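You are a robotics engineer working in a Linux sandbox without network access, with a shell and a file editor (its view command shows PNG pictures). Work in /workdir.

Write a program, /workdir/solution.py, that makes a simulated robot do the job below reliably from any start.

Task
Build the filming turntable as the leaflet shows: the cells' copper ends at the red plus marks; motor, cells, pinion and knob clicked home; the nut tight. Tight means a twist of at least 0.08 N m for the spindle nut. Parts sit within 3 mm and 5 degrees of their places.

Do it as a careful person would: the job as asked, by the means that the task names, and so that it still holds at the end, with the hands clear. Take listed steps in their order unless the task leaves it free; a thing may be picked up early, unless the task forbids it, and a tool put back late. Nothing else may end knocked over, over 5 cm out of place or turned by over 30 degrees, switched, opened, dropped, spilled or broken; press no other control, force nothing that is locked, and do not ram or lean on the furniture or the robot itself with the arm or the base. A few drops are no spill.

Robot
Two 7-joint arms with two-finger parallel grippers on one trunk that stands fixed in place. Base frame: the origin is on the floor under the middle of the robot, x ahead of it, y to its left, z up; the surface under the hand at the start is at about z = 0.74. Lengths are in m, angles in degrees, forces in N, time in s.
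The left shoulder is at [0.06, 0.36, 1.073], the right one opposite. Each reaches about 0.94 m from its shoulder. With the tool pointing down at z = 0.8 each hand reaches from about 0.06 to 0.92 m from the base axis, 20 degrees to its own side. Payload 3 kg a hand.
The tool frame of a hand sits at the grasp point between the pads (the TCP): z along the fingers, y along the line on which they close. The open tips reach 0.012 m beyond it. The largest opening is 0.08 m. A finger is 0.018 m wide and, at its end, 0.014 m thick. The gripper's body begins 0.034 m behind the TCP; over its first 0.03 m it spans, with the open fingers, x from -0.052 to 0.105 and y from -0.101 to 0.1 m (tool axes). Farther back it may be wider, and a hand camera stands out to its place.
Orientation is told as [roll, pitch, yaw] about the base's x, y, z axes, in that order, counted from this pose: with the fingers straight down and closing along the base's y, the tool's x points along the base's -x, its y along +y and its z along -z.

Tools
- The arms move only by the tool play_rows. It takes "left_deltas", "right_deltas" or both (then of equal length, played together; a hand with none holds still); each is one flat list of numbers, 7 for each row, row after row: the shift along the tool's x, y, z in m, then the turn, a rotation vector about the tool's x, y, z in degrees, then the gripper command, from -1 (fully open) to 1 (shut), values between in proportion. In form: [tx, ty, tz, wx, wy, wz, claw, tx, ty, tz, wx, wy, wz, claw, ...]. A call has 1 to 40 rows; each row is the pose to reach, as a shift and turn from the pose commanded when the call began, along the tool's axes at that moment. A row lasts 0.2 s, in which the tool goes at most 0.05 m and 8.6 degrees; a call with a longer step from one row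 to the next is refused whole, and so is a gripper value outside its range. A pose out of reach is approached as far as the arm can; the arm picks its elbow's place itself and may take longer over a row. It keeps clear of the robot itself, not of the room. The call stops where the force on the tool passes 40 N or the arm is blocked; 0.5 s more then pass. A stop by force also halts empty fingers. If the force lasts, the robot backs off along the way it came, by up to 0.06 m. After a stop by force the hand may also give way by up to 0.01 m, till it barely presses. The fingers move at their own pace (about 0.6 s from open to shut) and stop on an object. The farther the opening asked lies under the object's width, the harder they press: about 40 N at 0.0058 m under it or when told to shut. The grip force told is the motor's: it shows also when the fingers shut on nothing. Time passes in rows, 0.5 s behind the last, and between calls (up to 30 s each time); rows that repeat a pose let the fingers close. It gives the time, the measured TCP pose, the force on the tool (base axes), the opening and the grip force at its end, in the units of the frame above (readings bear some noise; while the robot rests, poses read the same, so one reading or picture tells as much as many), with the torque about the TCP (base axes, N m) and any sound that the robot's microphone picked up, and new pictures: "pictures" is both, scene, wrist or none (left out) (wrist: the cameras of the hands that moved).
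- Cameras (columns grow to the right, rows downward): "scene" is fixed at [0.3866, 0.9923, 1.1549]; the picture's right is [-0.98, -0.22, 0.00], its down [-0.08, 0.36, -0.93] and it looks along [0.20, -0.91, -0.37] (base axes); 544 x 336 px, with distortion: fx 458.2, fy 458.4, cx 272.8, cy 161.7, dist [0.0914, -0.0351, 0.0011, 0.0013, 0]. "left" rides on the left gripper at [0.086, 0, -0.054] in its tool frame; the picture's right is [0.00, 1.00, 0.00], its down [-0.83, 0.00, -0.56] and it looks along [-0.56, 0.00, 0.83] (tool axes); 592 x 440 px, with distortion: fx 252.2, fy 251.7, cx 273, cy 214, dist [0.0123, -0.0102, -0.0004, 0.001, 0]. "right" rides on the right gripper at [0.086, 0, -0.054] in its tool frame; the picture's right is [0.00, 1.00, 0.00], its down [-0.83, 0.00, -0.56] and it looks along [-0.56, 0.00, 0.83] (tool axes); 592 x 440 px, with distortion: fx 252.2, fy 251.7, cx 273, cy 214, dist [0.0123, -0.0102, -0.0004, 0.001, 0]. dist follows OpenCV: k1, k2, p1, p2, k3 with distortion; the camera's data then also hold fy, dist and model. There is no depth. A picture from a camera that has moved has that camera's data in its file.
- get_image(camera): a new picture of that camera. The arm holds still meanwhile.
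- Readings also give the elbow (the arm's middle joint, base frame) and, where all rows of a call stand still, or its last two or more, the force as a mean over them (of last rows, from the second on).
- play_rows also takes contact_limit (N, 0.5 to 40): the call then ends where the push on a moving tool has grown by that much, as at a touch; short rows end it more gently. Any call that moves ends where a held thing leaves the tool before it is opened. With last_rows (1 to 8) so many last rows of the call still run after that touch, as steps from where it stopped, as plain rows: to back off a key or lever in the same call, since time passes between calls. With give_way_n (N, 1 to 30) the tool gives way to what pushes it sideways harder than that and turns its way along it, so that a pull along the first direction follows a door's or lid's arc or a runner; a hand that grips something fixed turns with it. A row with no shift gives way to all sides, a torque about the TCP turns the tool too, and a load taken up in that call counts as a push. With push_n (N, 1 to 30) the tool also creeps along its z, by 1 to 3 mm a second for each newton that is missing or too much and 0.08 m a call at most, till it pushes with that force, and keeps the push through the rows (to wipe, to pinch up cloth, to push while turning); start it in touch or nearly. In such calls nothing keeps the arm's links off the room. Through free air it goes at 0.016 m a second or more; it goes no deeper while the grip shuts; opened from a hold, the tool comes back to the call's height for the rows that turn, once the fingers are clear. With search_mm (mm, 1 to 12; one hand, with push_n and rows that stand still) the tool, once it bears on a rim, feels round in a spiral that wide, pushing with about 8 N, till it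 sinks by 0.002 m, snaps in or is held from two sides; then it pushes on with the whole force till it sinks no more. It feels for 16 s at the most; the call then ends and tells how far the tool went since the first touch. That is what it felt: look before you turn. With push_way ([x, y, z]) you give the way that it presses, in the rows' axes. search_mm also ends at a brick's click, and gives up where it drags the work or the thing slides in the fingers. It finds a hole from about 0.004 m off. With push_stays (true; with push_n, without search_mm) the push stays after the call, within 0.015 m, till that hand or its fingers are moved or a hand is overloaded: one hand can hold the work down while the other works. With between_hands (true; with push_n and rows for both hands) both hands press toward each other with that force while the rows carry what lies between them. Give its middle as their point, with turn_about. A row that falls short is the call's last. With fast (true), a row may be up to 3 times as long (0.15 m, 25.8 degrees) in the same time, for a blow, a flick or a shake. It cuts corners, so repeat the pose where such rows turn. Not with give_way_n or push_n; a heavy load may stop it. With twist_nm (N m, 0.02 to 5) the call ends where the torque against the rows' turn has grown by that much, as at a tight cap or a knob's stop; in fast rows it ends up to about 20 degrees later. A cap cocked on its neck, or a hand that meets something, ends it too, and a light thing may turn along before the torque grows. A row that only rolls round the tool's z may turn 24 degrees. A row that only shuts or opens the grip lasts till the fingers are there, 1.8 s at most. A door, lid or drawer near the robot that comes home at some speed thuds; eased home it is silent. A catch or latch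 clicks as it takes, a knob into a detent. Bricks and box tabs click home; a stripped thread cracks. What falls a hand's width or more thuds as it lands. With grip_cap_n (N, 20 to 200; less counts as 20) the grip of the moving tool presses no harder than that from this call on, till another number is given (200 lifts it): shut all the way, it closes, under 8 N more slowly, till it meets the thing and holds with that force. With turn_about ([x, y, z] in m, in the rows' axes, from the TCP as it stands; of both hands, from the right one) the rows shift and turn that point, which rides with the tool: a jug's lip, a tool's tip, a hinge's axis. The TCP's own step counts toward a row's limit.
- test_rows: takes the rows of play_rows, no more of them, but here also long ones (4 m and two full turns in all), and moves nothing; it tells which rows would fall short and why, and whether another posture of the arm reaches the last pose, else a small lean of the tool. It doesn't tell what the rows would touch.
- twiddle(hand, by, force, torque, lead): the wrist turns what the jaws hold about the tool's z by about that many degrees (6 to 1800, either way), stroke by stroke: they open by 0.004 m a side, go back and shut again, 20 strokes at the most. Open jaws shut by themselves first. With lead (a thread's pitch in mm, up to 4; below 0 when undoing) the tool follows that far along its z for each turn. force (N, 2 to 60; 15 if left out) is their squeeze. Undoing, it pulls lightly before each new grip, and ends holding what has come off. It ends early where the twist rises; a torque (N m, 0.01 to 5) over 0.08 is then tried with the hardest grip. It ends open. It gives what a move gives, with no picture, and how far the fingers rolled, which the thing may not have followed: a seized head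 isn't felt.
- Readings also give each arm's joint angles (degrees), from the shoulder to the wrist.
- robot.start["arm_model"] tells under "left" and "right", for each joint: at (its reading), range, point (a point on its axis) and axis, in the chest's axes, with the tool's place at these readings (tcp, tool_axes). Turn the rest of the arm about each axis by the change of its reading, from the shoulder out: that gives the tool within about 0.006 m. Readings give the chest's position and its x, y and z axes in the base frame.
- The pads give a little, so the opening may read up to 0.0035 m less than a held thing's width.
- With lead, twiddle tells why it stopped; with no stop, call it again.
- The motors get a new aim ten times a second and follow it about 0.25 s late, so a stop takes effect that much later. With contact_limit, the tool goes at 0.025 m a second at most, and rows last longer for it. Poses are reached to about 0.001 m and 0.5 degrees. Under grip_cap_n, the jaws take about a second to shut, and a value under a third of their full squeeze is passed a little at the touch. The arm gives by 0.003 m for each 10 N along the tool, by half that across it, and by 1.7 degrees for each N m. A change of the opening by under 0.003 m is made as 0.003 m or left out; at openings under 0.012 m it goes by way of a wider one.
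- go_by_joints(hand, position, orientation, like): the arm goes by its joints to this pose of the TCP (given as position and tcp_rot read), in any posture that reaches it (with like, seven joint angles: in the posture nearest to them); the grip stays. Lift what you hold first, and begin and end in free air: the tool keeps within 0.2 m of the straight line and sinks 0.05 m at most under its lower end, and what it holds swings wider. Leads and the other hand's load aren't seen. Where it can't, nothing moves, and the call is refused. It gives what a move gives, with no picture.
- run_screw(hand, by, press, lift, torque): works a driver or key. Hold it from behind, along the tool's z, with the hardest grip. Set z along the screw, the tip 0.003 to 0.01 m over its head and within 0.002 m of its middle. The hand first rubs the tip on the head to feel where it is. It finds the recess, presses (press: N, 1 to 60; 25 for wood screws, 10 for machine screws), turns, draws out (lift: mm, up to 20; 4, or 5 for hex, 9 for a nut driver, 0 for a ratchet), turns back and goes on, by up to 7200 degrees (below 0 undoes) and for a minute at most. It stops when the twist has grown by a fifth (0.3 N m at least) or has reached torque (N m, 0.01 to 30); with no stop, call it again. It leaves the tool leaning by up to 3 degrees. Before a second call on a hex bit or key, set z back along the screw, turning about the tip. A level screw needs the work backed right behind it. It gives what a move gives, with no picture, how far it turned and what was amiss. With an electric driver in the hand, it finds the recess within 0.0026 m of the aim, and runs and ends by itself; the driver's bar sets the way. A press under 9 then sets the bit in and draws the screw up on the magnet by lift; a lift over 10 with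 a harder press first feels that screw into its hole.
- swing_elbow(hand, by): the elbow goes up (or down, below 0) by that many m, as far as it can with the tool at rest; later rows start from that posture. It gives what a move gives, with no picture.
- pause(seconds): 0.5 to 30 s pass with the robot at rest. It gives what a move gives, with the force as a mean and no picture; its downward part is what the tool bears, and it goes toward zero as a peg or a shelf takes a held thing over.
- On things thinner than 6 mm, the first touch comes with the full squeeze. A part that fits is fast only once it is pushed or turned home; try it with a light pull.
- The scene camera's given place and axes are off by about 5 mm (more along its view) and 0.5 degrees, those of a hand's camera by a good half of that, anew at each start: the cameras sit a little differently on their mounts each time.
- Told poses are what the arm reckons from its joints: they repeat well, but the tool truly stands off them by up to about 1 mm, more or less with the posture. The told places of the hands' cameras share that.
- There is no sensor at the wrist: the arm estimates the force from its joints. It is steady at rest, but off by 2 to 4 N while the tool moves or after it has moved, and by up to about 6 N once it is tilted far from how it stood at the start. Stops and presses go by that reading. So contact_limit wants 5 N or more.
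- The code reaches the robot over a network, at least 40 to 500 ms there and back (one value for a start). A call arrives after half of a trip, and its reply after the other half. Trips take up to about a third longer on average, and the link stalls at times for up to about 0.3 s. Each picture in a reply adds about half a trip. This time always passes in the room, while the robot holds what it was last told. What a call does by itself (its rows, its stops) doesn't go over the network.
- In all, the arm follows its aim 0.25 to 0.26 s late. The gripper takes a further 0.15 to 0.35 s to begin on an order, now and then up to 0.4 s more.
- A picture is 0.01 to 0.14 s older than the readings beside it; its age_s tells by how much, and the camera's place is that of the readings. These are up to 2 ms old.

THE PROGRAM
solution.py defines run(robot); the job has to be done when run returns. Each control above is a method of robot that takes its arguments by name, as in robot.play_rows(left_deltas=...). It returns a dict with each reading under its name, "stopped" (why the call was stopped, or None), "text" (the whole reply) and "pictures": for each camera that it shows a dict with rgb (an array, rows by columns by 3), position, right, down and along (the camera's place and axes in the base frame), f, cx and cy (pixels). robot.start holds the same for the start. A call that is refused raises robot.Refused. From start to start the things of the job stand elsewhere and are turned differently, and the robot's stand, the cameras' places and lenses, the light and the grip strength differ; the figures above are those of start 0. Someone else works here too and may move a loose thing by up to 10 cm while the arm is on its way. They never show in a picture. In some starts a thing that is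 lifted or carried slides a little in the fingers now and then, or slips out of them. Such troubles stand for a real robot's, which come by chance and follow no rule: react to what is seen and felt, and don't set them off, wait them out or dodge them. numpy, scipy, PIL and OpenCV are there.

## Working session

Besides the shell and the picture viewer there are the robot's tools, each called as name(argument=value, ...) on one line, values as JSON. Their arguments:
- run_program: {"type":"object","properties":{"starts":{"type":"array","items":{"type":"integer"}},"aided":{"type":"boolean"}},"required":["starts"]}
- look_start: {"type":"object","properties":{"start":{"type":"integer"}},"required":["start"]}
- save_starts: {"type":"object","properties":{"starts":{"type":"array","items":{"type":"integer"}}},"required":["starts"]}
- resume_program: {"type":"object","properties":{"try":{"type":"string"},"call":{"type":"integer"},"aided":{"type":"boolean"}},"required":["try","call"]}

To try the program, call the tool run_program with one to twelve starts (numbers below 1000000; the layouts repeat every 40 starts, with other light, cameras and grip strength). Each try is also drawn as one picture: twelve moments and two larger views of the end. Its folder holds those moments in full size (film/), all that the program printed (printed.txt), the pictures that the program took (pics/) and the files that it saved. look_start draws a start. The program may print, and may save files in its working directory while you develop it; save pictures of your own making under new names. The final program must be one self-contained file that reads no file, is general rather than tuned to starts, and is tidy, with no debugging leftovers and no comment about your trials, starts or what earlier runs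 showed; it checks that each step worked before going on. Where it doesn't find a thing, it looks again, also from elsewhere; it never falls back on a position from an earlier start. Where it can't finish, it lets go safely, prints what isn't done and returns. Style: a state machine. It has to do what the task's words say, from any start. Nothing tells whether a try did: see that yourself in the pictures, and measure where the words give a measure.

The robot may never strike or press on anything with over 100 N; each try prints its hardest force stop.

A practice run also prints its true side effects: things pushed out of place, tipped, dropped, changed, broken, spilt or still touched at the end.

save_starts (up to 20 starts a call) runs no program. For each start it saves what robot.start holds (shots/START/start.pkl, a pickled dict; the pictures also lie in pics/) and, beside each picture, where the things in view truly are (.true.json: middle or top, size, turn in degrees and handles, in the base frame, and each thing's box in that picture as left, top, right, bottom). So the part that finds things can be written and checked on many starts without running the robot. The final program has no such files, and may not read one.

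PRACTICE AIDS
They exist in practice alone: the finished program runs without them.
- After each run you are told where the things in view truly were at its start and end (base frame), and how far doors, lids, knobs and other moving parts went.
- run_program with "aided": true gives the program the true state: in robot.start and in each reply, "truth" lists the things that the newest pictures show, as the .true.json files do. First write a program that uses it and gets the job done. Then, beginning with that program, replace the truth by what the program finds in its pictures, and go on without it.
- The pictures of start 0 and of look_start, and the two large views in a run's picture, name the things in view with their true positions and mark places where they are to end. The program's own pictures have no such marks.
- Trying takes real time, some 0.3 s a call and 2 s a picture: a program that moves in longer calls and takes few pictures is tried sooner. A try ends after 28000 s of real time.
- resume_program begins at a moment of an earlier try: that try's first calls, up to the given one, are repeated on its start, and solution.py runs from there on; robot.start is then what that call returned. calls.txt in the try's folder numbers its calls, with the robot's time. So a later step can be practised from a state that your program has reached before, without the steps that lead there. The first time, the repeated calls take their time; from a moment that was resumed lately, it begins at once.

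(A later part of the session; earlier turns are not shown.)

```bash
cd /workdir && cat src/10_geometry.py src/20_kit.py
```

```text
"""Builds the filming turntable from the kit, in the order of its leaflet.

The hand cameras find the housing, the board and the parts by fitting solid models to the
pictures. A state machine then takes each part through: look, pick, carry, seat, check.
Lengths are in millimetres and angles in degrees; frames are 4 x 4 matrices.
"""
import copy
import itertools
from dataclasses import dataclass
from enum import Enum, auto
from functools import cached_property, lru_cache

import cv2
import numpy as np
from scipy.spatial.transform import Rotation

X, Y, Z = np.eye(3)
TABLE_Z = 740.0
BOARD_Z = TABLE_Z + 8.0


# ---------------------------------------------------------------------------------------------
# Frames
# ---------------------------------------------------------------------------------------------

def unit(v):
    return v / np.maximum(np.linalg.norm(v, axis=-1, keepdims=True), 1e-12)


def turn(vector):
    """Rotation matrix of a rotation vector in degrees."""
    return cv2.Rodrigues(np.radians(np.asarray(vector, float)))[0]


def turn_vector(rotation):
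    return Rotation.from_matrix(rotation).as_rotvec(degrees=True)


def angle_between(a, b):
    return np.degrees(np.arccos(np.clip(unit(a) @ unit(b), -1, 1)))


def swing(a, b):
    """The shortest rotation that takes direction a to direction b."""
    axis = np.cross(a, b)
    if np.linalg.norm(axis) < 1e-9:
        axis = np.cross(a, X if abs(unit(a)[0]) < 0.9 else Y)
    return turn(unit(axis) * angle_between(a, b))


def frame(place=(0, 0, 0), rotation=None):
    result = np.eye(4)
    result[:3, 3] = place
    if rotation is not None:
        result[:3, :3] = rotation
    return result


def level_frame(x, y, z, yaw=0.0):
    return frame((x, y, z), turn(Z * yaw))


def axis_frame(place, axis):
    """A frame for a round thing: its z is the given axis, and its y is level."""
    return frame(place, turn(Z * heading(axis)) @ turn(Y * angle_between(axis, Z)))


def inverse(pose):
    return frame(-pose[:3, :3].T @ pose[:3, 3], pose[:3, :3].T)


def carry(pose, points):
    return np.asarray(points, float) @ pose[:3, :3].T + pose[:3, 3]


def shifted(pose, shift):
    return frame(pose[:3, 3] + shift, pose[:3, :3])


def nudged(pose, change):
    """The pose shifted along its own axes by change[:3] and turned about them by change[3:]."""
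    return pose @ frame(change[:3], turn(change[3:6]))


def lattice(step, *halves):
    """Points a step apart that fill a box of these half widths."""
    lines = [step * np.arange(-round(half / step), round(half / step) + 1) for half in halves]
    return np.array(list(itertools.product(*lines)), float)


def heading(vector):
    return np.degrees(np.arctan2(vector[..., 1], vector[..., 0]))


def wrap(angle, middle=0.0):
    return (angle - middle + 180) % 360 - 180 + middle


def ramp(value, low, high):
    """0 at low, 1 at high, and linear in between."""
    return np.clip((value - low) / (high - low), 0, 1)


# ---------------------------------------------------------------------------------------------
# Solids, and what a camera sees of them
# ---------------------------------------------------------------------------------------------

SKIN = 0.15
CORNERS = np.array(list(itertools.product((-1, 1), repeat=3)))


def midpoints(half, spacing):
    count = max(1, int(round(2 * half / spacing)))
    return (np.arange(count) + 0.5) * 2 * half / count - half, 2 * half / count


def slab(origin, rays, half):
    rays = np.where(np.abs(rays) < 1e-9, 1e-9, rays)
    a, b = (-half - origin) / rays, (half - origin) / rays
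    return np.minimum(a, b), np.maximum(a, b)


class Round:
    """A cylinder or tube along z, with the paint of its side and of its ends."""

    def __init__(self, radius, low, high, side='grey', ends=None, bore=0.0, at=(0, 0), bevel=0.0,
                 toothed=False):
        self.pose = frame((*at, (low + high) / 2))
        self.radius, self.bore, self.bevel, self.sharpness = radius, bore, bevel, 0.3 if toothed else 1.0
        self.half = np.array([radius, radius, (high - low) / 2])
        self.paint, self.ends = side, ends or side

    @staticmethod
    def ring(radius, spacing):
        count = max(10, int(2 * np.pi * radius / spacing))
        angle = 2 * np.pi * (np.arange(count) + 0.5) / count
        return np.column_stack([np.cos(angle), np.sin(angle), 0 * angle]), 2 * np.pi * radius / count

    def creases(self, spacing):
        """Points on the sharp edges, and the piece of edge that each stands for."""
        for radius, weight in ((0 if self.bevel else self.radius, self.sharpness), (self.bore, 1.0)):
            out, step = self.ring(radius, spacing)
            for sign in (-1, 1) if radius else ():
                yield out * radius + Z * sign * self.half, np.cross(Z, out) * step * weight

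    def outline(self, eye, spacing):
        """The same for the lines along which the side and the rounded rims turn away from the eye."""
        for end in (-Z, Z) if self.bevel else ():
            out, step = self.ring(self.radius, spacing)
            core = out * (self.radius - self.bevel) + end * (self.half[2] - self.bevel)
            outward, endward = np.sum((eye - core) * out, axis=1)[:, None], ((eye - core) @ end)[:, None]
            normal = unit(np.abs(endward) * out * (outward * endward < 0) + np.abs(outward) * end)
            yield core + (self.bevel - SKIN / 2) * normal, np.cross(Z, out) * step
        far = np.hypot(eye[0], eye[1])
        if far > self.radius and self.half[2] > 0.5:
            heights, step = midpoints(self.half[2] - self.bevel, spacing)
            for sign in (-1, 1):
                angle = np.arctan2(eye[1], eye[0]) + sign * np.arccos(self.radius / far)
                foot = self.radius * np.array([np.cos(angle), np.sin(angle), 0])
                yield foot + heights[:, None] * Z, np.tile(Z * step, (len(heights), 1))

    def faces(self, spacing):
        """Points on the surface, the area vector of each, and their paint."""
        heights, rise = midpoints(self.half[2], spacing)
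        for radius, sign, paint in ((self.radius, 1, self.paint), (self.bore, -1, 'black')):
            out, step = self.ring(radius, spacing)
            for z in heights if radius else ():
                yield out * radius + Z * z, sign * out * step * rise, paint
        radii, width = midpoints((self.radius - self.bore) / 2, spacing)
        for radius in radii + (self.radius + self.bore) / 2:
            out, step = self.ring(radius, spacing)
            for sign in (-1, 1):
                yield out * radius + Z * sign * self.half, 0 * out + Z * sign * step * width, self.ends

    def hit(self, origin, rays):
        """How far each ray goes till it meets the solid."""
        a = np.maximum(rays[:, 0] ** 2 + rays[:, 1] ** 2, 1e-12)
        b, c = rays[:, :2] @ origin[:2], origin[:2] @ origin[:2]

        def crossing(radius):
            root = b * b - a * (c - radius * radius)
            width = np.sqrt(np.maximum(root, 0))
            return np.where(root > 0, (-b - width) / a, np.inf), (-b + width) / a

        skin = SKIN + 0.45 * self.bevel
        near, far = slab(origin[2], rays[:, 2], max(self.half[2] - skin, 0.01))
        enter, leave = crossing(self.radius - skin)
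        near, far = np.maximum(near, enter), np.minimum(far, leave)
        if self.bore:
            enter, leave = crossing(self.bore + SKIN)
            near = np.where((near > enter) & (near < leave), leave, near)
        return np.where((near < far) & (near > 0), near, np.inf)


class Block:
    """A box, given by its extent along x, y and z in a frame."""

    def __init__(self, xs, ys, zs, paint='grey', within=None):
        extent = np.array([xs, ys, zs], float)
        self.pose = (np.eye(4) if within is None else within) @ frame(extent.mean(axis=1))
        self.half, self.paint = np.abs(extent[:, 1] - extent[:, 0]) / 2, paint

    def creases(self, spacing):
        for k, axis in enumerate((X, Y, Z)):
            places, step = midpoints(self.half[k], spacing)
            for corner in CORNERS[CORNERS[:, k] > 0] * self.half * (1 - axis):
                yield corner + places[:, None] * axis, np.tile(axis * step, (len(places), 1))

    def outline(self, eye, spacing):
        return ()

    def faces(self, spacing):
        for k, axis in enumerate((X, Y, Z)):
            us, du = midpoints(self.half[k - 1], spacing)
            vs, dv = midpoints(self.half[k - 2], spacing)
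            grid = np.zeros((len(us) * len(vs), 3))
            grid[:, k - 1], grid[:, k - 2] = np.repeat(us, len(vs)), np.tile(vs, len(us))
            for sign in (-1, 1):
                yield grid + sign * self.half * axis, 0 * grid + sign * axis * du * dv, self.paint

    def hit(self, origin, rays):
        near, far = slab(origin, rays, np.maximum(self.half - SKIN, 0.01))
        near, far = np.maximum.reduce(near.T.copy()), np.minimum.reduce(far.T.copy())
        return np.where((near < far) & (near > 0), near, np.inf)


class Shape:
    """A rigid thing made of cylinders and boxes; spacing and patch set how finely it is sampled."""

    def __init__(self, solids, spacing=1.5, patch=2.5):
        self.solids, self.spacing, self.patch = solids, spacing, patch
        self.inward = [inverse(solid.pose) for solid in solids]

    def at(self, pose):
        """Its solids, moved to a pose."""
        solids = [copy.copy(solid) for solid in self.solids]
        for solid in solids:
            solid.pose = pose @ solid.pose
        return solids

    @staticmethod
    def gather(items):
        moved = [(carry(s.pose, p), v @ s.pose[:3, :3].T) for s, (p, v) in items]
        return tuple(np.concatenate([m[k] for m in moved] + [np.empty((0, 3))]) for k in (0, 1))

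    @cached_property
    def creases(self):
        return self.gather((s, c) for s in self.solids for c in s.creases(self.spacing))

    @cached_property
    def faces(self):
        faces = [(s, f) for s in self.solids for f in s.faces(self.patch) if f[2] != 'mirror']
        paints = np.concatenate([[list(PAINTS).index(f[2])] * len(f[0]) for _, f in faces])
        return *self.gather((s, f[:2]) for s, f in faces), paints

    @cached_property
    def cloud(self):
        return np.vstack([self.creases[0], self.faces[0]])

    @cached_property
    def radius(self):
        return np.linalg.norm(self.cloud, axis=1).max()

    def depth(self, eye, rays):
        """How far each ray from the eye goes till it meets the shape."""
        first = np.full(len(rays), np.inf)
        for solid, inward in zip(self.solids, self.inward):
            middle = solid.pose[:3, 3] - eye
            near = np.flatnonzero((rays @ middle) ** 2 > middle @ middle - solid.half @ solid.half)
            if len(near):
                met = solid.hit(carry(inward, eye), rays[near] @ inward[:3, :3].T)
                first[near] = np.minimum(first[near], met)
        return first

    def hides(self, eye, points):
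        """Which of the points the shape covers, as seen from the eye."""
        reach = np.linalg.norm(points - eye, axis=1)
        return self.depth(eye, (points - eye) / reach[:, None]) < reach - 0.1

    def edges(self, eye):
        """The edges that the eye sees: points, and the piece of edge at each."""
        outline = self.gather((solid, line) for solid, inward in zip(self.solids, self.inward)
                              for line in solid.outline(carry(inward, eye), self.spacing))
        points, pieces = (np.vstack(pair) for pair in zip(self.creases, outline))
        seen = ~self.hides(eye, points)
        return points[seen], pieces[seen]

    def surface(self, eye):
        """The surface that the eye sees: points, the area that each shows, and their paint."""
        spots, areas, paints = self.faces
        shown = np.sum(areas * unit(eye - spots), axis=1)
        seen = np.flatnonzero(shown > 0)
        seen = seen[~self.hides(eye, spots[seen])]
        return spots[seen], shown[seen], paints[seen]


# ---------------------------------------------------------------------------------------------
# The kit and the hand
# ---------------------------------------------------------------------------------------------

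def cradle(x, y, floor):
    """Two U-shaped saddles for a cell that lies along y."""
    for dy in (-18, 18):
        ys = (y + dy - 3, y + dy + 3)
        yield Block((x - 7.6, x + 7.6), ys, (floor, floor + 4))
        for sign in (-1, 1):
            yield Block((x + sign * 7.6, x + sign * 10.6), ys, (floor, floor + 11))


def fork(within, floor, top):
    """Two slotted plates for a roller whose axle lies along y."""
    for sign in (-1, 1):
        ys = (sign * 5.9, sign * 8.9)
        yield Block((-2.5, 2.5), ys, (floor, top - 7), within=within)
        for side in (-1, 1):
            yield Block((side * 2.5, side * 6.6), ys, (floor, top), within=within)


FORKS = [level_frame(0, 0, 0, yaw) @ frame((0, 70, 0)) for yaw in (-120, 120, 0)]
PLUS_MARKS = [(45, -19), (-45, -19)]
POST = (19.3, -39.5)

HOUSING = Shape(
    [Round(90, 2, 34, bore=86), Round(86, 2, 6),
     Round(8, 6, 24), Round(4, 24, 65),
     Round(16.8, 6, 12, bore=14.4, at=(0, -52)),
     Round(5, 6, 24, at=POST), Round(2, 24, 37, at=POST),
     Block((-126, -88), (-21, 21), (0, 21.6)), Round(3, 22, 30, at=(-108, 0))]
    + [s for x in (45, -45) for s in cradle(x, 18, 6)]
    + [Block((x - 5, x + 5), ys, (6, 23)) for x in (45, -45) for ys in ((-10.5, -7), (43, 46.5))]
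    + [s for place in FORKS for s in fork(place, 6, 35)]
    + [Block((x - a, x + a), (y - b, y + b), (6, 6.3), 'red')
       for x, y in PLUS_MARKS for a, b in ((4, 0.8), (0.8, 4))],
    spacing=2.5, patch=6)

RIM = Shape(HOUSING.solids[:2], spacing=4, patch=15)

SLAB = Shape([Block((-165, 165), (-400, 400), (TABLE_Z - BOARD_Z, 0), 'board')])
HOLDERS = Shape(
    [s for x in (-60, -110) for s in cradle(x, 165, 0)]
    + [s for x in (-5, 45, 95) for s in fork(frame((x, 165, 0)), 0, 19)]
    + [Block((-35, 65), (y - 3, y + 3), (0, 7)) for y in (245, 345)]
    + [Round(12, 0, 7, at=(-25, -225)), Round(3.5, 7, 11, at=(-25, -225)),
       Round(6, 0, 7, at=(-100, -215)), Round(1.5, 7, 11, at=(-100, -215)),
       Round(5, 0, 7, at=(-35, -150)), Round(1.5, 7, 11, at=(-35, -150))],
    spacing=2, patch=4)
LEAFLET = Shape([Block((-3, 3), (-235, 235), (0, 330), within=frame((165, 0, -8), turn(Y * 36)))])
SURROUNDS = Shape([Block((-400, 400), (sign * 620, sign * 900), (0, 500)) for sign in (-1, 1)])

MOTOR = Shape([Round(13.7, -13, -5, 'steel'), Round(13.7, -5, 1.5, 'navy'), Round(13.7, 1.5, 3.8, 'steel'),
               Round(4.5, 3.8, 5, 'brass'), Round(2, 5, 13, 'steel')])
CELL = Shape([Round(7.1, -24, 11, 'green'), Round(7.1, 11, 24, 'copper', 'green')])
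PINION = Shape([Round(9, -4.5, 4.5, 'brass', bore=2.05, toothed=True)], patch=2)
SMALL_GEAR = Shape([Round(14.3, -6, 0, 'red', bore=2.2, toothed=True), Round(6.3, 0, 6, 'red', bore=2.2)])
LARGE_GEAR = Shape([Round(30.2, -7, -1, 'blue', bore=4.15, toothed=True), Round(12, -1, 7, 'blue', bore=4.15)],
                   spacing=2, patch=4)
ROLLER = Shape([Round(8, -5, 5, 'orange', bevel=1.2), Round(2, -11, -5, 'steel'), Round(2, 5, 11, 'steel')],
               spacing=1.2, patch=2)
KNOB = Shape([Round(11, -8, 2.5, 'black'), Round(11, 2.5, 7.8, 'black', bevel=1), Round(8, 7.5, 8.3, 'mirror')])
PLATTER = Shape([Round(92, -8, -4, 'black', bore=4.15), Round(85.6, -4, -3.9, 'mirror', bore=83.8),
                 Round(17, -4, 8, 'black', 'steel', bore=4.15)], spacing=4, patch=10)
NUT = Shape([Round(13, -6.5, 6.5, 'steel', bore=4.05)])
PLINTH = Shape([Round(28, -15, 16)], spacing=2.5, patch=5)


@dataclass(frozen=True, eq=False)
class Kind:
    """A kind of part. Heights along its axis count from its middle, rises from its seat."""
    name: str
    shape: Shape
    paint: str                  # the paint that it is spotted by
    seats: list                 # its places, in the housing's frame
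    width: float                # across where it is gripped
    entry: float                # the rise at which it can first touch
    mouth: float                # below this rise it has found its way in
    levels: tuple = (0,)        # heights at which it may be gripped, the best first
    floor: float = -99          # the fingertips stay above this height
    slant: float = 35           # how far the hand may lean while seating it
    clicks: bool = False
    lies: bool = False          # its axis is level, at rest and in its seat
    reversible: bool = False    # its two ends are alike
    lead: float = 0             # the pitch of its thread


LEAFLET_ORDER = [
    Kind('motor', MOTOR, 'steel', [frame((0, -52, 19))], width=27.4, entry=7, mouth=5, clicks=True),
    Kind('cell', CELL, 'green', [axis_frame((x, 18, 17), -Y) for x, _ in PLUS_MARKS], width=14.2,
         entry=13, mouth=7, levels=(0, -3, 3, -6, 6), clicks=True, lies=True),
    Kind('pinion', PINION, 'brass', [frame((0, -52, 28.5))], width=17.4, entry=8, mouth=4,
         floor=-4.5, clicks=True, reversible=True),
    Kind('small gear', SMALL_GEAR, 'red', [frame((*POST, 30))], width=12.6, entry=14, mouth=9,
         levels=(3.2,), floor=0.8),
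    Kind('large gear', LARGE_GEAR, 'blue', [frame((0, 0, 31))], width=23.4, entry=42, mouth=36,
         levels=(3.5,), floor=0),
    Kind('roller', ROLLER, 'orange', [place @ axis_frame((0, 0, 30), Y) for place in FORKS], width=15.8,
         entry=13, mouth=4, lies=True, reversible=True),
    Kind('knob', KNOB, 'black', [frame((-108, 0, 30))], width=22, entry=9, mouth=5, levels=(2,),
         clicks=True),
    Kind('platter', PLATTER, 'black', [frame((0, 0, 46))], width=34, entry=28, mouth=23,
         levels=(3,), floor=-2.5),
    Kind('nut', NUT, 'steel', [frame((0, 0, 60.5))], width=26, entry=12, mouth=9.3, levels=(1,),
         floor=-4.5, slant=3, reversible=True, lead=1.25),
    Kind('plinth', PLINTH, 'grey', [frame((0, 0, 58))], width=56, entry=26, mouth=15, levels=(9,),
         reversible=True),
]
LOOK_ALIKES = [kind for kind in LEAFLET_ORDER if kind.shape in (MOTOR, KNOB, NUT)]

FINGER_TIP = 12.0
HAND_BODY = Shape([Block((-20, 20), (-101, 101), (-60, -34)), Block((-30, 30), (-103, 103), (-110, -60)),
                   Block((-53, -30), (-18, 18), (-85, -45)), Block((73, 111), (-16, 16), (-84, -46)),
                   Round(55, -250, -110)], spacing=7, patch=8)
FINGER = Shape([Block((-9, 9), (0, 14.5), (-7, FINGER_TIP)), Block((-9.5, 9.5), (8, 20), (-15, -7)),
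                Block((-10.5, 10.5), (10, 26.5), (-34, -15))], spacing=3.5, patch=5)


def fingers(opening):
    return [solid for yaw in (0, 180) for solid in FINGER.at(level_frame(0, 0, 0, yaw) @ frame(Y * opening / 2))]


@lru_cache(maxsize=None)
def hand_cloud(narrow, wide):
    """Points, in the tool's frame, on all that the hand sweeps between two openings."""
    def underside(shape):
        return np.vstack([shape.creases[0], shape.faces[0][shape.faces[1][:, 2] > 0]])

    tips = underside(Shape(fingers(wide), FINGER.spacing, FINGER.patch))
    pads = underside(Shape(fingers(narrow + 6), FINGER.spacing, FINGER.patch))
    swept = np.vstack([tips, pads[np.abs(pads[:, 1]) < wide / 2 + 10]])
    return np.vstack([underside(HAND_BODY) + Z * 2, swept[np.abs(swept[:, 1]) > narrow / 2 + 2.9]])
```

```bash
cd /workdir && cat src/30_vision.py src/35_find.py
```

```text
# ---------------------------------------------------------------------------------------------
# Pictures
# ---------------------------------------------------------------------------------------------

# Middle and spread of each paint in (log red/green, log blue/green, log brightness).
PAINTS = {
    'board': ((-0.28, 0.20, -0.55), (0.08, 0.06, 0.6)),
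    'table': ((0.19, -0.23, -0.4), (0.06, 0.06, 0.6)),
    'grey': ((0.01, 0.02, -0.4), (0.08, 0.08, 0.6)),
    'steel': ((0.01, 0.03, -0.8), (0.1, 0.1, 0.8)),
    'black': ((0.0, 0.07, -1.6), (0.12, 0.11, 0.4)),
    'navy': ((-0.29, 0.43, -1.6), (0.2, 0.22, 0.45)),
    'red': ((1.0, 0.0, -1.2), (0.3, 0.12, 0.55)),
    'blue': ((-0.48, 0.7, -1.05), (0.2, 0.2, 0.55)),
    'green': ((-0.72, -0.48, -1.35), (0.23, 0.19, 0.55)),
    'brass': ((0.25, -0.85, -1.0), (0.15, 0.3, 0.6)),
    'copper': ((0.46, -0.63, -1.1), (0.15, 0.22, 0.55)),
    'orange': ((0.7, -0.6, -1.1), (0.22, 0.25, 0.55)),
}
GROUNDS, NEUTRALS, WARM = ('board', 'table'), ('grey', 'steel', 'black'), ('red', 'orange', 'brass')
EDGE_WAYS = 8
EDGE_VARIANCE = 3.0


def sample(image, pixels):
    pixels = pixels.astype(np.float32)
    return cv2.remap(image, pixels[..., 0], pixels[..., 1], cv2.INTER_LINEAR)


class Lens:
    """What is learnt about a hand camera: how it sits off its told place, and its white."""

    def __init__(self):
        self.error = np.zeros(6)
        self.white = np.full(3, 200.0)


class View:
    """A picture from a hand camera, freed of distortion."""

    def __init__(self, picture, lens, tool, opening):
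        self.lens, self.tool, self.opening = lens, tool, opening
        axes = np.column_stack([picture[name] for name in ('right', 'down', 'along')])
        self.told = frame(1000 * np.array(picture['position']), Rotation.from_matrix(axes).as_matrix())
        self.focal = np.array([picture['f'], picture.get('fy', picture['f'])])
        self.centre = np.array([picture['cx'], picture['cy']], float)
        self.size = picture['rgb'].shape[1::-1]
        matrix = np.diag([*self.focal, 1])
        matrix[:2, 2] = self.centre
        maps = cv2.initUndistortRectifyMap(matrix, np.array(picture.get('dist', [0.0] * 5), float),
                                           None, matrix, self.size, cv2.CV_32FC1)
        self.image = cv2.remap(picture['rgb'].astype(np.float32), *maps, cv2.INTER_CUBIC,
                               borderMode=cv2.BORDER_REPLICATE).clip(0, 255)
        self.renew()

    def renew(self):
        """Takes over what is now known about the lens."""
        self.pose = nudged(self.told, self.lens.error)
        self.eye = self.pose[:3, 3]
        for name in ('clear', 'layers'):
            self.__dict__.pop(name, None)

    def flatten(self, points):
        """Pixels of points that are given in the camera's frame."""
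        return points[..., :2] / np.maximum(points[..., 2:], 1) * self.focal + self.centre

    def pixels(self, points):
        return self.flatten(carry(inverse(self.pose), points))

    def index(self, pixels):
        return (np.clip(pixels[..., 1] + 0.5, 0, self.size[1] - 1).astype(int),
                np.clip(pixels[..., 0] + 0.5, 0, self.size[0] - 1).astype(int))

    def beside(self, shape, pose):
        """1 at the pixels that the shape leaves free."""
        rows, columns = np.mgrid[1:self.size[1]:3, 1:self.size[0]:3]
        flat = (np.column_stack([columns.ravel(), rows.ravel()]) - self.centre) / self.focal
        camera = inverse(pose) @ self.pose
        rays = unit(np.column_stack([flat, np.ones(len(flat))])) @ camera[:3, :3].T
        free = np.isinf(shape.depth(camera[:3, 3], rays))
        free = cv2.resize(free.reshape(rows.shape).astype(np.uint8), self.size)
        return cv2.erode(free, np.ones((5, 5)), borderValue=0)

    @cached_property
    def clear(self):
        """1 at the pixels that the hand leaves free."""
        return self.beside(Shape(HAND_BODY.solids + fingers(self.opening)), self.tool).astype(np.float32)

    def colours(self):
        logs = np.log(cv2.GaussianBlur(self.image, (0, 0), 0.7) / self.lens.white + 0.05)
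        return np.dstack([logs[..., 0] - logs[..., 1], logs[..., 2] - logs[..., 1], logs.mean(axis=2)])

    def likeness(self):
        """For each paint and pixel: from -1 where it is surely something else to 1 where it is that."""
        colour = self.colours().transpose(2, 0, 1).astype(np.float32)
        chance = np.array([(1 + sum(((c - m) / s) ** 2 for c, m, s in zip(colour, *paint)) / 4) ** -3
                           for paint in PAINTS.values()])
        named = dict(zip(PAINTS, chance))
        rival = np.array([0.02 + sum(named[other] for other in GROUNDS if other != name)
                          + 0.25 * sum(named[other] for other in WARM if other != name and name in WARM)
                          for name in PAINTS])
        return (chance - rival) / (chance + rival)

    @cached_property
    def layers(self):
        """How well, in percent, each pixel suits an edge of each direction and each paint."""
        logs = np.log(cv2.GaussianBlur(self.image, (0, 0), 0.8) + 25)
        dx, dy = (cv2.Sobel(logs, cv2.CV_32F, k, 1 - k, scale=1 / 8) for k in (1, 0))
        xx, xy, yy = ((a * b).mean(axis=2) for a, b in ((dx, dx), (dx, dy), (dy, dy)))
        strongest = cv2.dilate(xx + yy, np.ones((5, 5))) + 0.02 ** 2
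        edges = [cv2.GaussianBlur(((yy - xx) * np.cos(a) - 2 * xy * np.sin(a)) / strongest, (0, 0), 0.7)
                 for a in np.arange(EDGE_WAYS, dtype=np.float32) * 2 * np.pi / EDGE_WAYS]
        edges = np.clip(edges, 0, 0.8) * 1.6 - 0.3
        return (np.concatenate([edges, self.likeness()]) * (100 * self.clear)).astype(np.int8)

    def paint(self, name):
        return self.layers[EDGE_WAYS + list(PAINTS).index(name)] / np.float32(100)

    def agreement(self, shape, pose, shifts, cover=None):
        """The evidence for the shape at the pose moved by each shift, and the most it could be."""
        eye = carry(inverse(pose), self.eye)
        local = inverse(self.pose) @ pose
        points, pieces = shape.edges(eye)
        spots, areas, paints = shape.surface(eye)
        along = self.flatten(carry(local, points + pieces)) - self.flatten(carry(local, points))
        way = np.rint(np.arctan2(along[:, 1], along[:, 0]) / np.pi * EDGE_WAYS).astype(int) % EDGE_WAYS
        lengths = np.linalg.norm(np.cross(pieces, unit(points - eye)), axis=1)
        points = np.vstack([points, spots])
        weights = np.r_[lengths, max(2.5 / shape.radius, 0.06) * areas]
        whole = weights.sum()
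        if cover is not None:
            weights *= ~cover.hides(self.eye, carry(pose, points))
        points = carry(local, points)
        x, y, z = np.float32(points.T)[:, None] + np.float32(self.pose[:3, :3].T @ shifts.T)[:, :, None]
        columns, rows = ((along / z * float(focal) + float(centre + 0.5)).clip(0, size - 1).astype(np.int32)
                         for along, focal, centre, size in zip((x, y), self.focal, self.centre, self.size))
        cells = (np.int32(np.r_[way, EDGE_WAYS + paints]) * self.size[1] + rows) * self.size[0] + columns
        most = 0.4 * whole + 0.6 * weights @ self.clear[self.index(self.flatten(points))]
        return self.layers.take(cells) @ np.float32(weights / 100), most

    def find_edges(self, shape, pose, reach, cover=None):
        """Where the picture has the shape's edges: model points, pixels, normals and weights."""
        points, pieces = shape.edges(carry(inverse(pose), self.eye))
        pixels = self.pixels(carry(pose, points))
        along = self.pixels(carry(pose, points + 0.1 * pieces)) - pixels
        weights = np.minimum(10 * np.linalg.norm(along, axis=1), 4) * self.clear[self.index(pixels)]
        if cover is not None:
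            weights *= ~cover.hides(self.eye, carry(pose, points))
        along = unit(along)
        normals = along[:, ::-1] * (-1, 1)
        steps = np.arange(-2 * np.ceil(reach) - 3, 2 * np.ceil(reach) + 4) / 2
        line = pixels[:, None] + steps[:, None] * normals[:, None]
        profile = sum(sample(self.image, line + k * along[:, None]) for k in (-1.2, 0, 1.2)) / 3
        slope = np.linalg.norm(profile[:, 4:] + profile[:, 3:-1] - profile[:, 1:-3] - profile[:, :-4], axis=2)
        before, here, after, steps = slope[:, :-2], slope[:, 1:-1], slope[:, 2:], steps[3:-3]
        merit = (here > before) * (here >= after) * np.sqrt(here) * np.exp(-(steps / reach) ** 2)
        best = np.arange(len(points)), merit.argmax(axis=1)
        bend = np.maximum(2 * here[best] - before[best] - after[best], 1e-6)
        offsets = steps[best[1]] + np.clip((after[best] - before[best]) / bend / 4, -0.25, 0.25)
        weights *= (merit[best] > 0) * ramp(here[best], 10, 50)
        return points, pixels + offsets[:, None] * normals, normals, weights


def fit(shape, views, place, doubt, reaches=(3, 2, 1.5, 1.5), cover=None):
    """The parameters for which the shape's edges lie best on those of the pictures.

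    place(parameters, view) is the shape's pose, and doubt tells how far from 0 each may well be.
    """
    doubt = np.array(doubt, float)
    parameters = np.zeros(len(doubt))
    for reach in reaches:
        found = [view.find_edges(shape, place(parameters, view), reach, cover) for view in views]
        weights = np.concatenate([edge[3] for edge in found])

        def misses(trial):
            return np.concatenate([
                np.sum((view.pixels(carry(place(trial, view), points)) - pixels) * normals, axis=1)
                for view, (points, pixels, normals, _) in zip(views, found)])

        miss = misses(parameters)
        slopes = np.column_stack([(misses(parameters + 0.01 * way) - miss) / 0.01
                                  for way in np.eye(len(doubt))])
        step = np.zeros(len(doubt))
        for _ in range(5):
            trust = weights / (1 + ((miss + slopes @ step) / (0.35 * reach)) ** 2) ** 2 / EDGE_VARIANCE
            step = -np.linalg.solve(slopes.T @ (trust[:, None] * slopes) + np.diag(doubt ** -2),
                                    slopes.T @ (trust * miss) + parameters / doubt ** 2)
        parameters = parameters + step
    return parameters


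# ---------------------------------------------------------------------------------------------
# Finding things in pictures
# ---------------------------------------------------------------------------------------------

CELL_SIZE = 2.0
PLAN = np.stack(np.meshgrid(np.arange(240, 1020, CELL_SIZE), np.arange(-700, 720, CELL_SIZE),
                            indexing='ij'), axis=-1)


def balance_white(views):
    """Sets the white of the views' lens so that board and table have their known colours."""
    for _ in range(3):
        colours = np.vstack([view.colours()[view.clear > 0][::7] for view in views])
        known = np.array([PAINTS[name][0] for name in ('board', 'table')])
        casts = [np.median(colours[np.linalg.norm(colours[:, :2] - paint[:2], axis=1) < 0.2] - paint, axis=0)
                 for paint in known]
        red, blue, light = np.nan_to_num(np.mean(casts, axis=0))
        views[0].lens.white = views[0].lens.white * np.exp(np.array([red, 0, blue]) + light)
    for view in views:
        view.renew()


def from_above(views, layer, z):
    """The mean of a layer of the views on a level plane."""
    points = np.dstack([PLAN, np.full(PLAN.shape[:2], z)])
    total, weight = 0.0, 1e-9
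    for view in views:
        pixels = view.pixels(points)
        share = sample(view.clear, pixels) * unit(view.eye - points)[..., 2] ** 4
        total, weight = total + share * sample(np.float32(layer(view)), pixels), weight + share
    return np.float32(total / weight)


def disc_mean(plan, radius):
    offsets = np.arange(-int(radius / CELL_SIZE), int(radius / CELL_SIZE) + 1) * CELL_SIZE
    disc = (np.hypot(*np.meshgrid(offsets, offsets)) <= radius).astype(np.float32)
    return cv2.filter2D(plan, -1, disc / disc.sum())


def peaks(plan, count, apart, least):
    """The places of the highest peaks of a plan."""
    plan = plan.copy()
    for _ in range(count):
        cell = np.unravel_index(plan.argmax(), plan.shape)
        if plan[cell] < least:
            return
        yield PLAN[cell]
        plan[np.linalg.norm(PLAN - PLAN[cell], axis=2) < apart] = -np.inf


@dataclass
class Sighting:
    """How well a shape at a pose agrees with pictures: in all, and as a share of the most possible."""
    evidence: float
    quality: float
    pose: np.ndarray

    @property
    def merit(self):
        return self.evidence * max(self.quality, 0.01)


def match(shape, views, poses, shifts, cover=None):
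    """For each pose, the best of its shifts; the best of these first."""
    found = []
    for pose in poses:
        evidence, most = map(sum, zip(*(view.agreement(shape, pose, shifts, cover) for view in views)))
        best = evidence.argmax()
        found.append(Sighting(evidence[best], evidence[best] / max(most, 1), shifted(pose, shifts[best])))
    return sorted(found, key=lambda sighting: -sighting.evidence)


def best_views(views, point, count, radius=20.0):
    """Those of the views that show the surroundings of a point, the nearest and steepest first."""
    around = point + lattice(radius / 1.4, radius / 1.4, radius / 1.4, 0)
    worth = [view.clear[view.index(view.pixels(around))].mean() ** 3
             * unit(view.eye - point)[2] / np.linalg.norm(view.eye - point) for view in views]
    return [views[k] for k in np.argsort(worth)[::-1][:count] if worth[k] > 0.15 * max(worth)]


def spot_housing(views):
    """The housing's pose to within a few millimetres, or None."""
    white = from_above(views, lambda view: np.minimum(view.paint('grey'), view.colours()[..., 2] + 1),
                       BOARD_Z + 25)
    found = []
    for x, y in peaks(2 * disc_mean(white, 88) - 1.8 * disc_mean(white, 120), 3, 100, 0.2):
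        near = best_views(views, np.array([x, y, BOARD_Z]), 1, 80)
        middle = match(RIM, near, [frame((x, y, BOARD_Z))], lattice(2, 24, 24, 8))[0].pose
        found += match(HOUSING, near, [middle @ level_frame(0, 0, 0, yaw) for yaw in range(0, 360, 3)],
                       lattice(1.5, 1.5, 1.5, 0))[:1]
    best = max(found, key=lambda sighting: sighting.evidence, default=None)
    return best.pose if best and best.quality > 0.15 else None


def calibrate(views, housing):
    """Finds how the views' camera sits on its mount; gives the housing's pose as it then shows."""
    lens = views[0].lens
    equations, offsets = [np.diag([0, 0, 1, 0.1, 0.1, 0.1])], [np.zeros(6)]
    housing = shifted(housing, Z * (BOARD_Z - housing[2, 3]))
    for view in views:
        seen = match(RIM, [view], [housing], lattice(2, 18, 18, 12))[0].pose
        equations.append(np.hstack([np.eye(3), -view.pose[:3, :3]]))
        offsets.append(seen[:3, 3] - housing[:3, 3])
    rough = np.linalg.lstsq(np.vstack(equations), np.concatenate(offsets), rcond=None)[0]
    housing, lens.error = shifted(housing, rough[:3] * (1, 1, 0)), lens.error + np.r_[rough[3:], 0, 0, 0]
    for view in views:
        view.renew()
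    housing = match(HOUSING, views, [housing @ level_frame(0, 0, 0, yaw) for yaw in range(-4, 5)],
                    lattice(1, 0, 0, 0))[0].pose

    def placed(values):
        return housing @ level_frame(*values[6:10])

    def apparent(values, view):
        wobble = values[10 + 3 * views.index(view):][:3]
        camera = shifted(nudged(view.told, lens.error + values[:6]), wobble)
        return view.pose @ inverse(camera) @ placed(values)

    values = fit(HOUSING, views, apparent, [5, 5, 5, 0.5, 0.5, 0.5, 9, 9, 0.5, 3] + [0.3] * 3 * len(views),
                 reaches=(4, 3, 2, 2, 1.5, 1.5))
    lens.error = lens.error + values[:6]
    for view in views:
        view.renew()
    return placed(values)


def spot_board(views, housing):
    """The board's pose. Its cradles and forks tell which end is which."""
    blue = from_above(views, lambda view: view.paint('board'), BOARD_Z)
    solid = cv2.morphologyEx((blue > 0).astype(np.uint8), cv2.MORPH_OPEN, np.ones((7, 7)))
    near = np.linalg.norm(PLAN - housing[:2, 3], axis=2) < 650
    (x, y), (length, width), yaw = cv2.minAreaRect(PLAN[(solid > 0) & near].astype(np.float32))
    yaw += 90 * (length > width)
    rough = match(HOLDERS, views, [level_frame(x, y, BOARD_Z, yaw + extra) for extra in (-1, 0, 1, 179, 180, 181)],
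                  lattice(2, 16, 16, 0))[0].pose
    values = fit(HOLDERS, views, lambda v, view: rough @ level_frame(v[0], v[1], 0, v[2]), [5, 5, 2])
    return rough @ level_frame(values[0], values[1], 0, values[2])


def directions(apart, most=180):
    """Directions about so many degrees apart, up to an angle from z."""
    for tilt in np.arange(0, most + 0.01, apart):
        count = max(1, round(360 * np.sin(np.radians(tilt)) / apart))
        for yaw in np.arange(count) * 360 / count:
            yield turn(Z * yaw) @ turn(Y * tilt) @ Z


def rate(shape, views, pose, cover=None):
    return match(shape, views, [pose], np.zeros((1, 3)), cover)[0]


def polish(shape, views, pose, doubt=(3, 3, 3, 10, 10), cover=None):
    """The pose of a round thing, fitted to its edges."""
    return nudged(pose, np.r_[fit(shape, views, lambda v, _: nudged(pose, np.r_[v, 0]), doubt, cover=cover), 0])


def spot_part(kind, views, centre):
    """The best sighting of a part near a roughly known place, taking it to rest level."""
    axes = [turn(Z * yaw) @ X for yaw in range(0, 180 if kind.reversible else 360, 15)] if kind.lies else [Z]
    pose = match(kind.shape, views, [axis_frame(centre, axis) for axis in axes], lattice(2, 14, 14, 10))[0].pose
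    return match(kind.shape, views, [pose], lattice(0.7, 2, 2, 2))[0]


def find_pose(kind, views, centre, cover, spread=6):
    """The best sighting of a part near a place, however it lies."""
    shape = kind.shape
    if shape.radius > 30:
        axes = directions(250 / shape.radius, 1250 / shape.radius)
    else:
        axes = directions(22.5, 90 if kind.reversible else 180)
    apart = min(22.5, 250 / shape.radius)
    rough = match(shape, views, [axis_frame(centre, axis) for axis in axes],
                  lattice(spread / 3, spread, spread, spread), cover)
    found = []
    for pose in (sighting.pose for sighting in rough[:5]):
        for lean, step in ((apart / 2, spread / 6), (apart / 4, 0.5)):
            leans = [pose @ frame(0, swing(Z, axis)) for axis in directions(lean, lean)]
            pose = match(shape, views, leans, lattice(step, 2 * step, 2 * step, 2 * step), cover)[0].pose
        found.append(rate(shape, views, polish(shape, views, pose, cover=cover), cover))
    best = max(found, key=lambda sighting: sighting.evidence)
    centre, axis = best.pose[:3, 3], best.pose[:3, 2]
    if kind.reversible and axis[2] < 0:
        axis = -axis

    # Parts mostly rest level, so a slant has to show clearly.
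    level = axis_frame(centre, axis * (1, 1, 0) if kind.lies else Z)
    level = match(shape, views, [level], lattice(0.5, 1.5, 1.5, 1.5), cover)[0].pose
    level = polish(shape, views, level, (3, 3, 3, 10 if kind.lies else 0.01, 0.01), cover)
    flat = rate(shape, views, level, cover)
    if flat.evidence > 0.88 * best.evidence and angle_between(level[:3, 2], axis) < 16:
        best, axis = flat, level[:3, 2] if kind.lies else Z
    return Sighting(best.evidence, best.quality, axis_frame(best.pose[:3, 3], axis))
```

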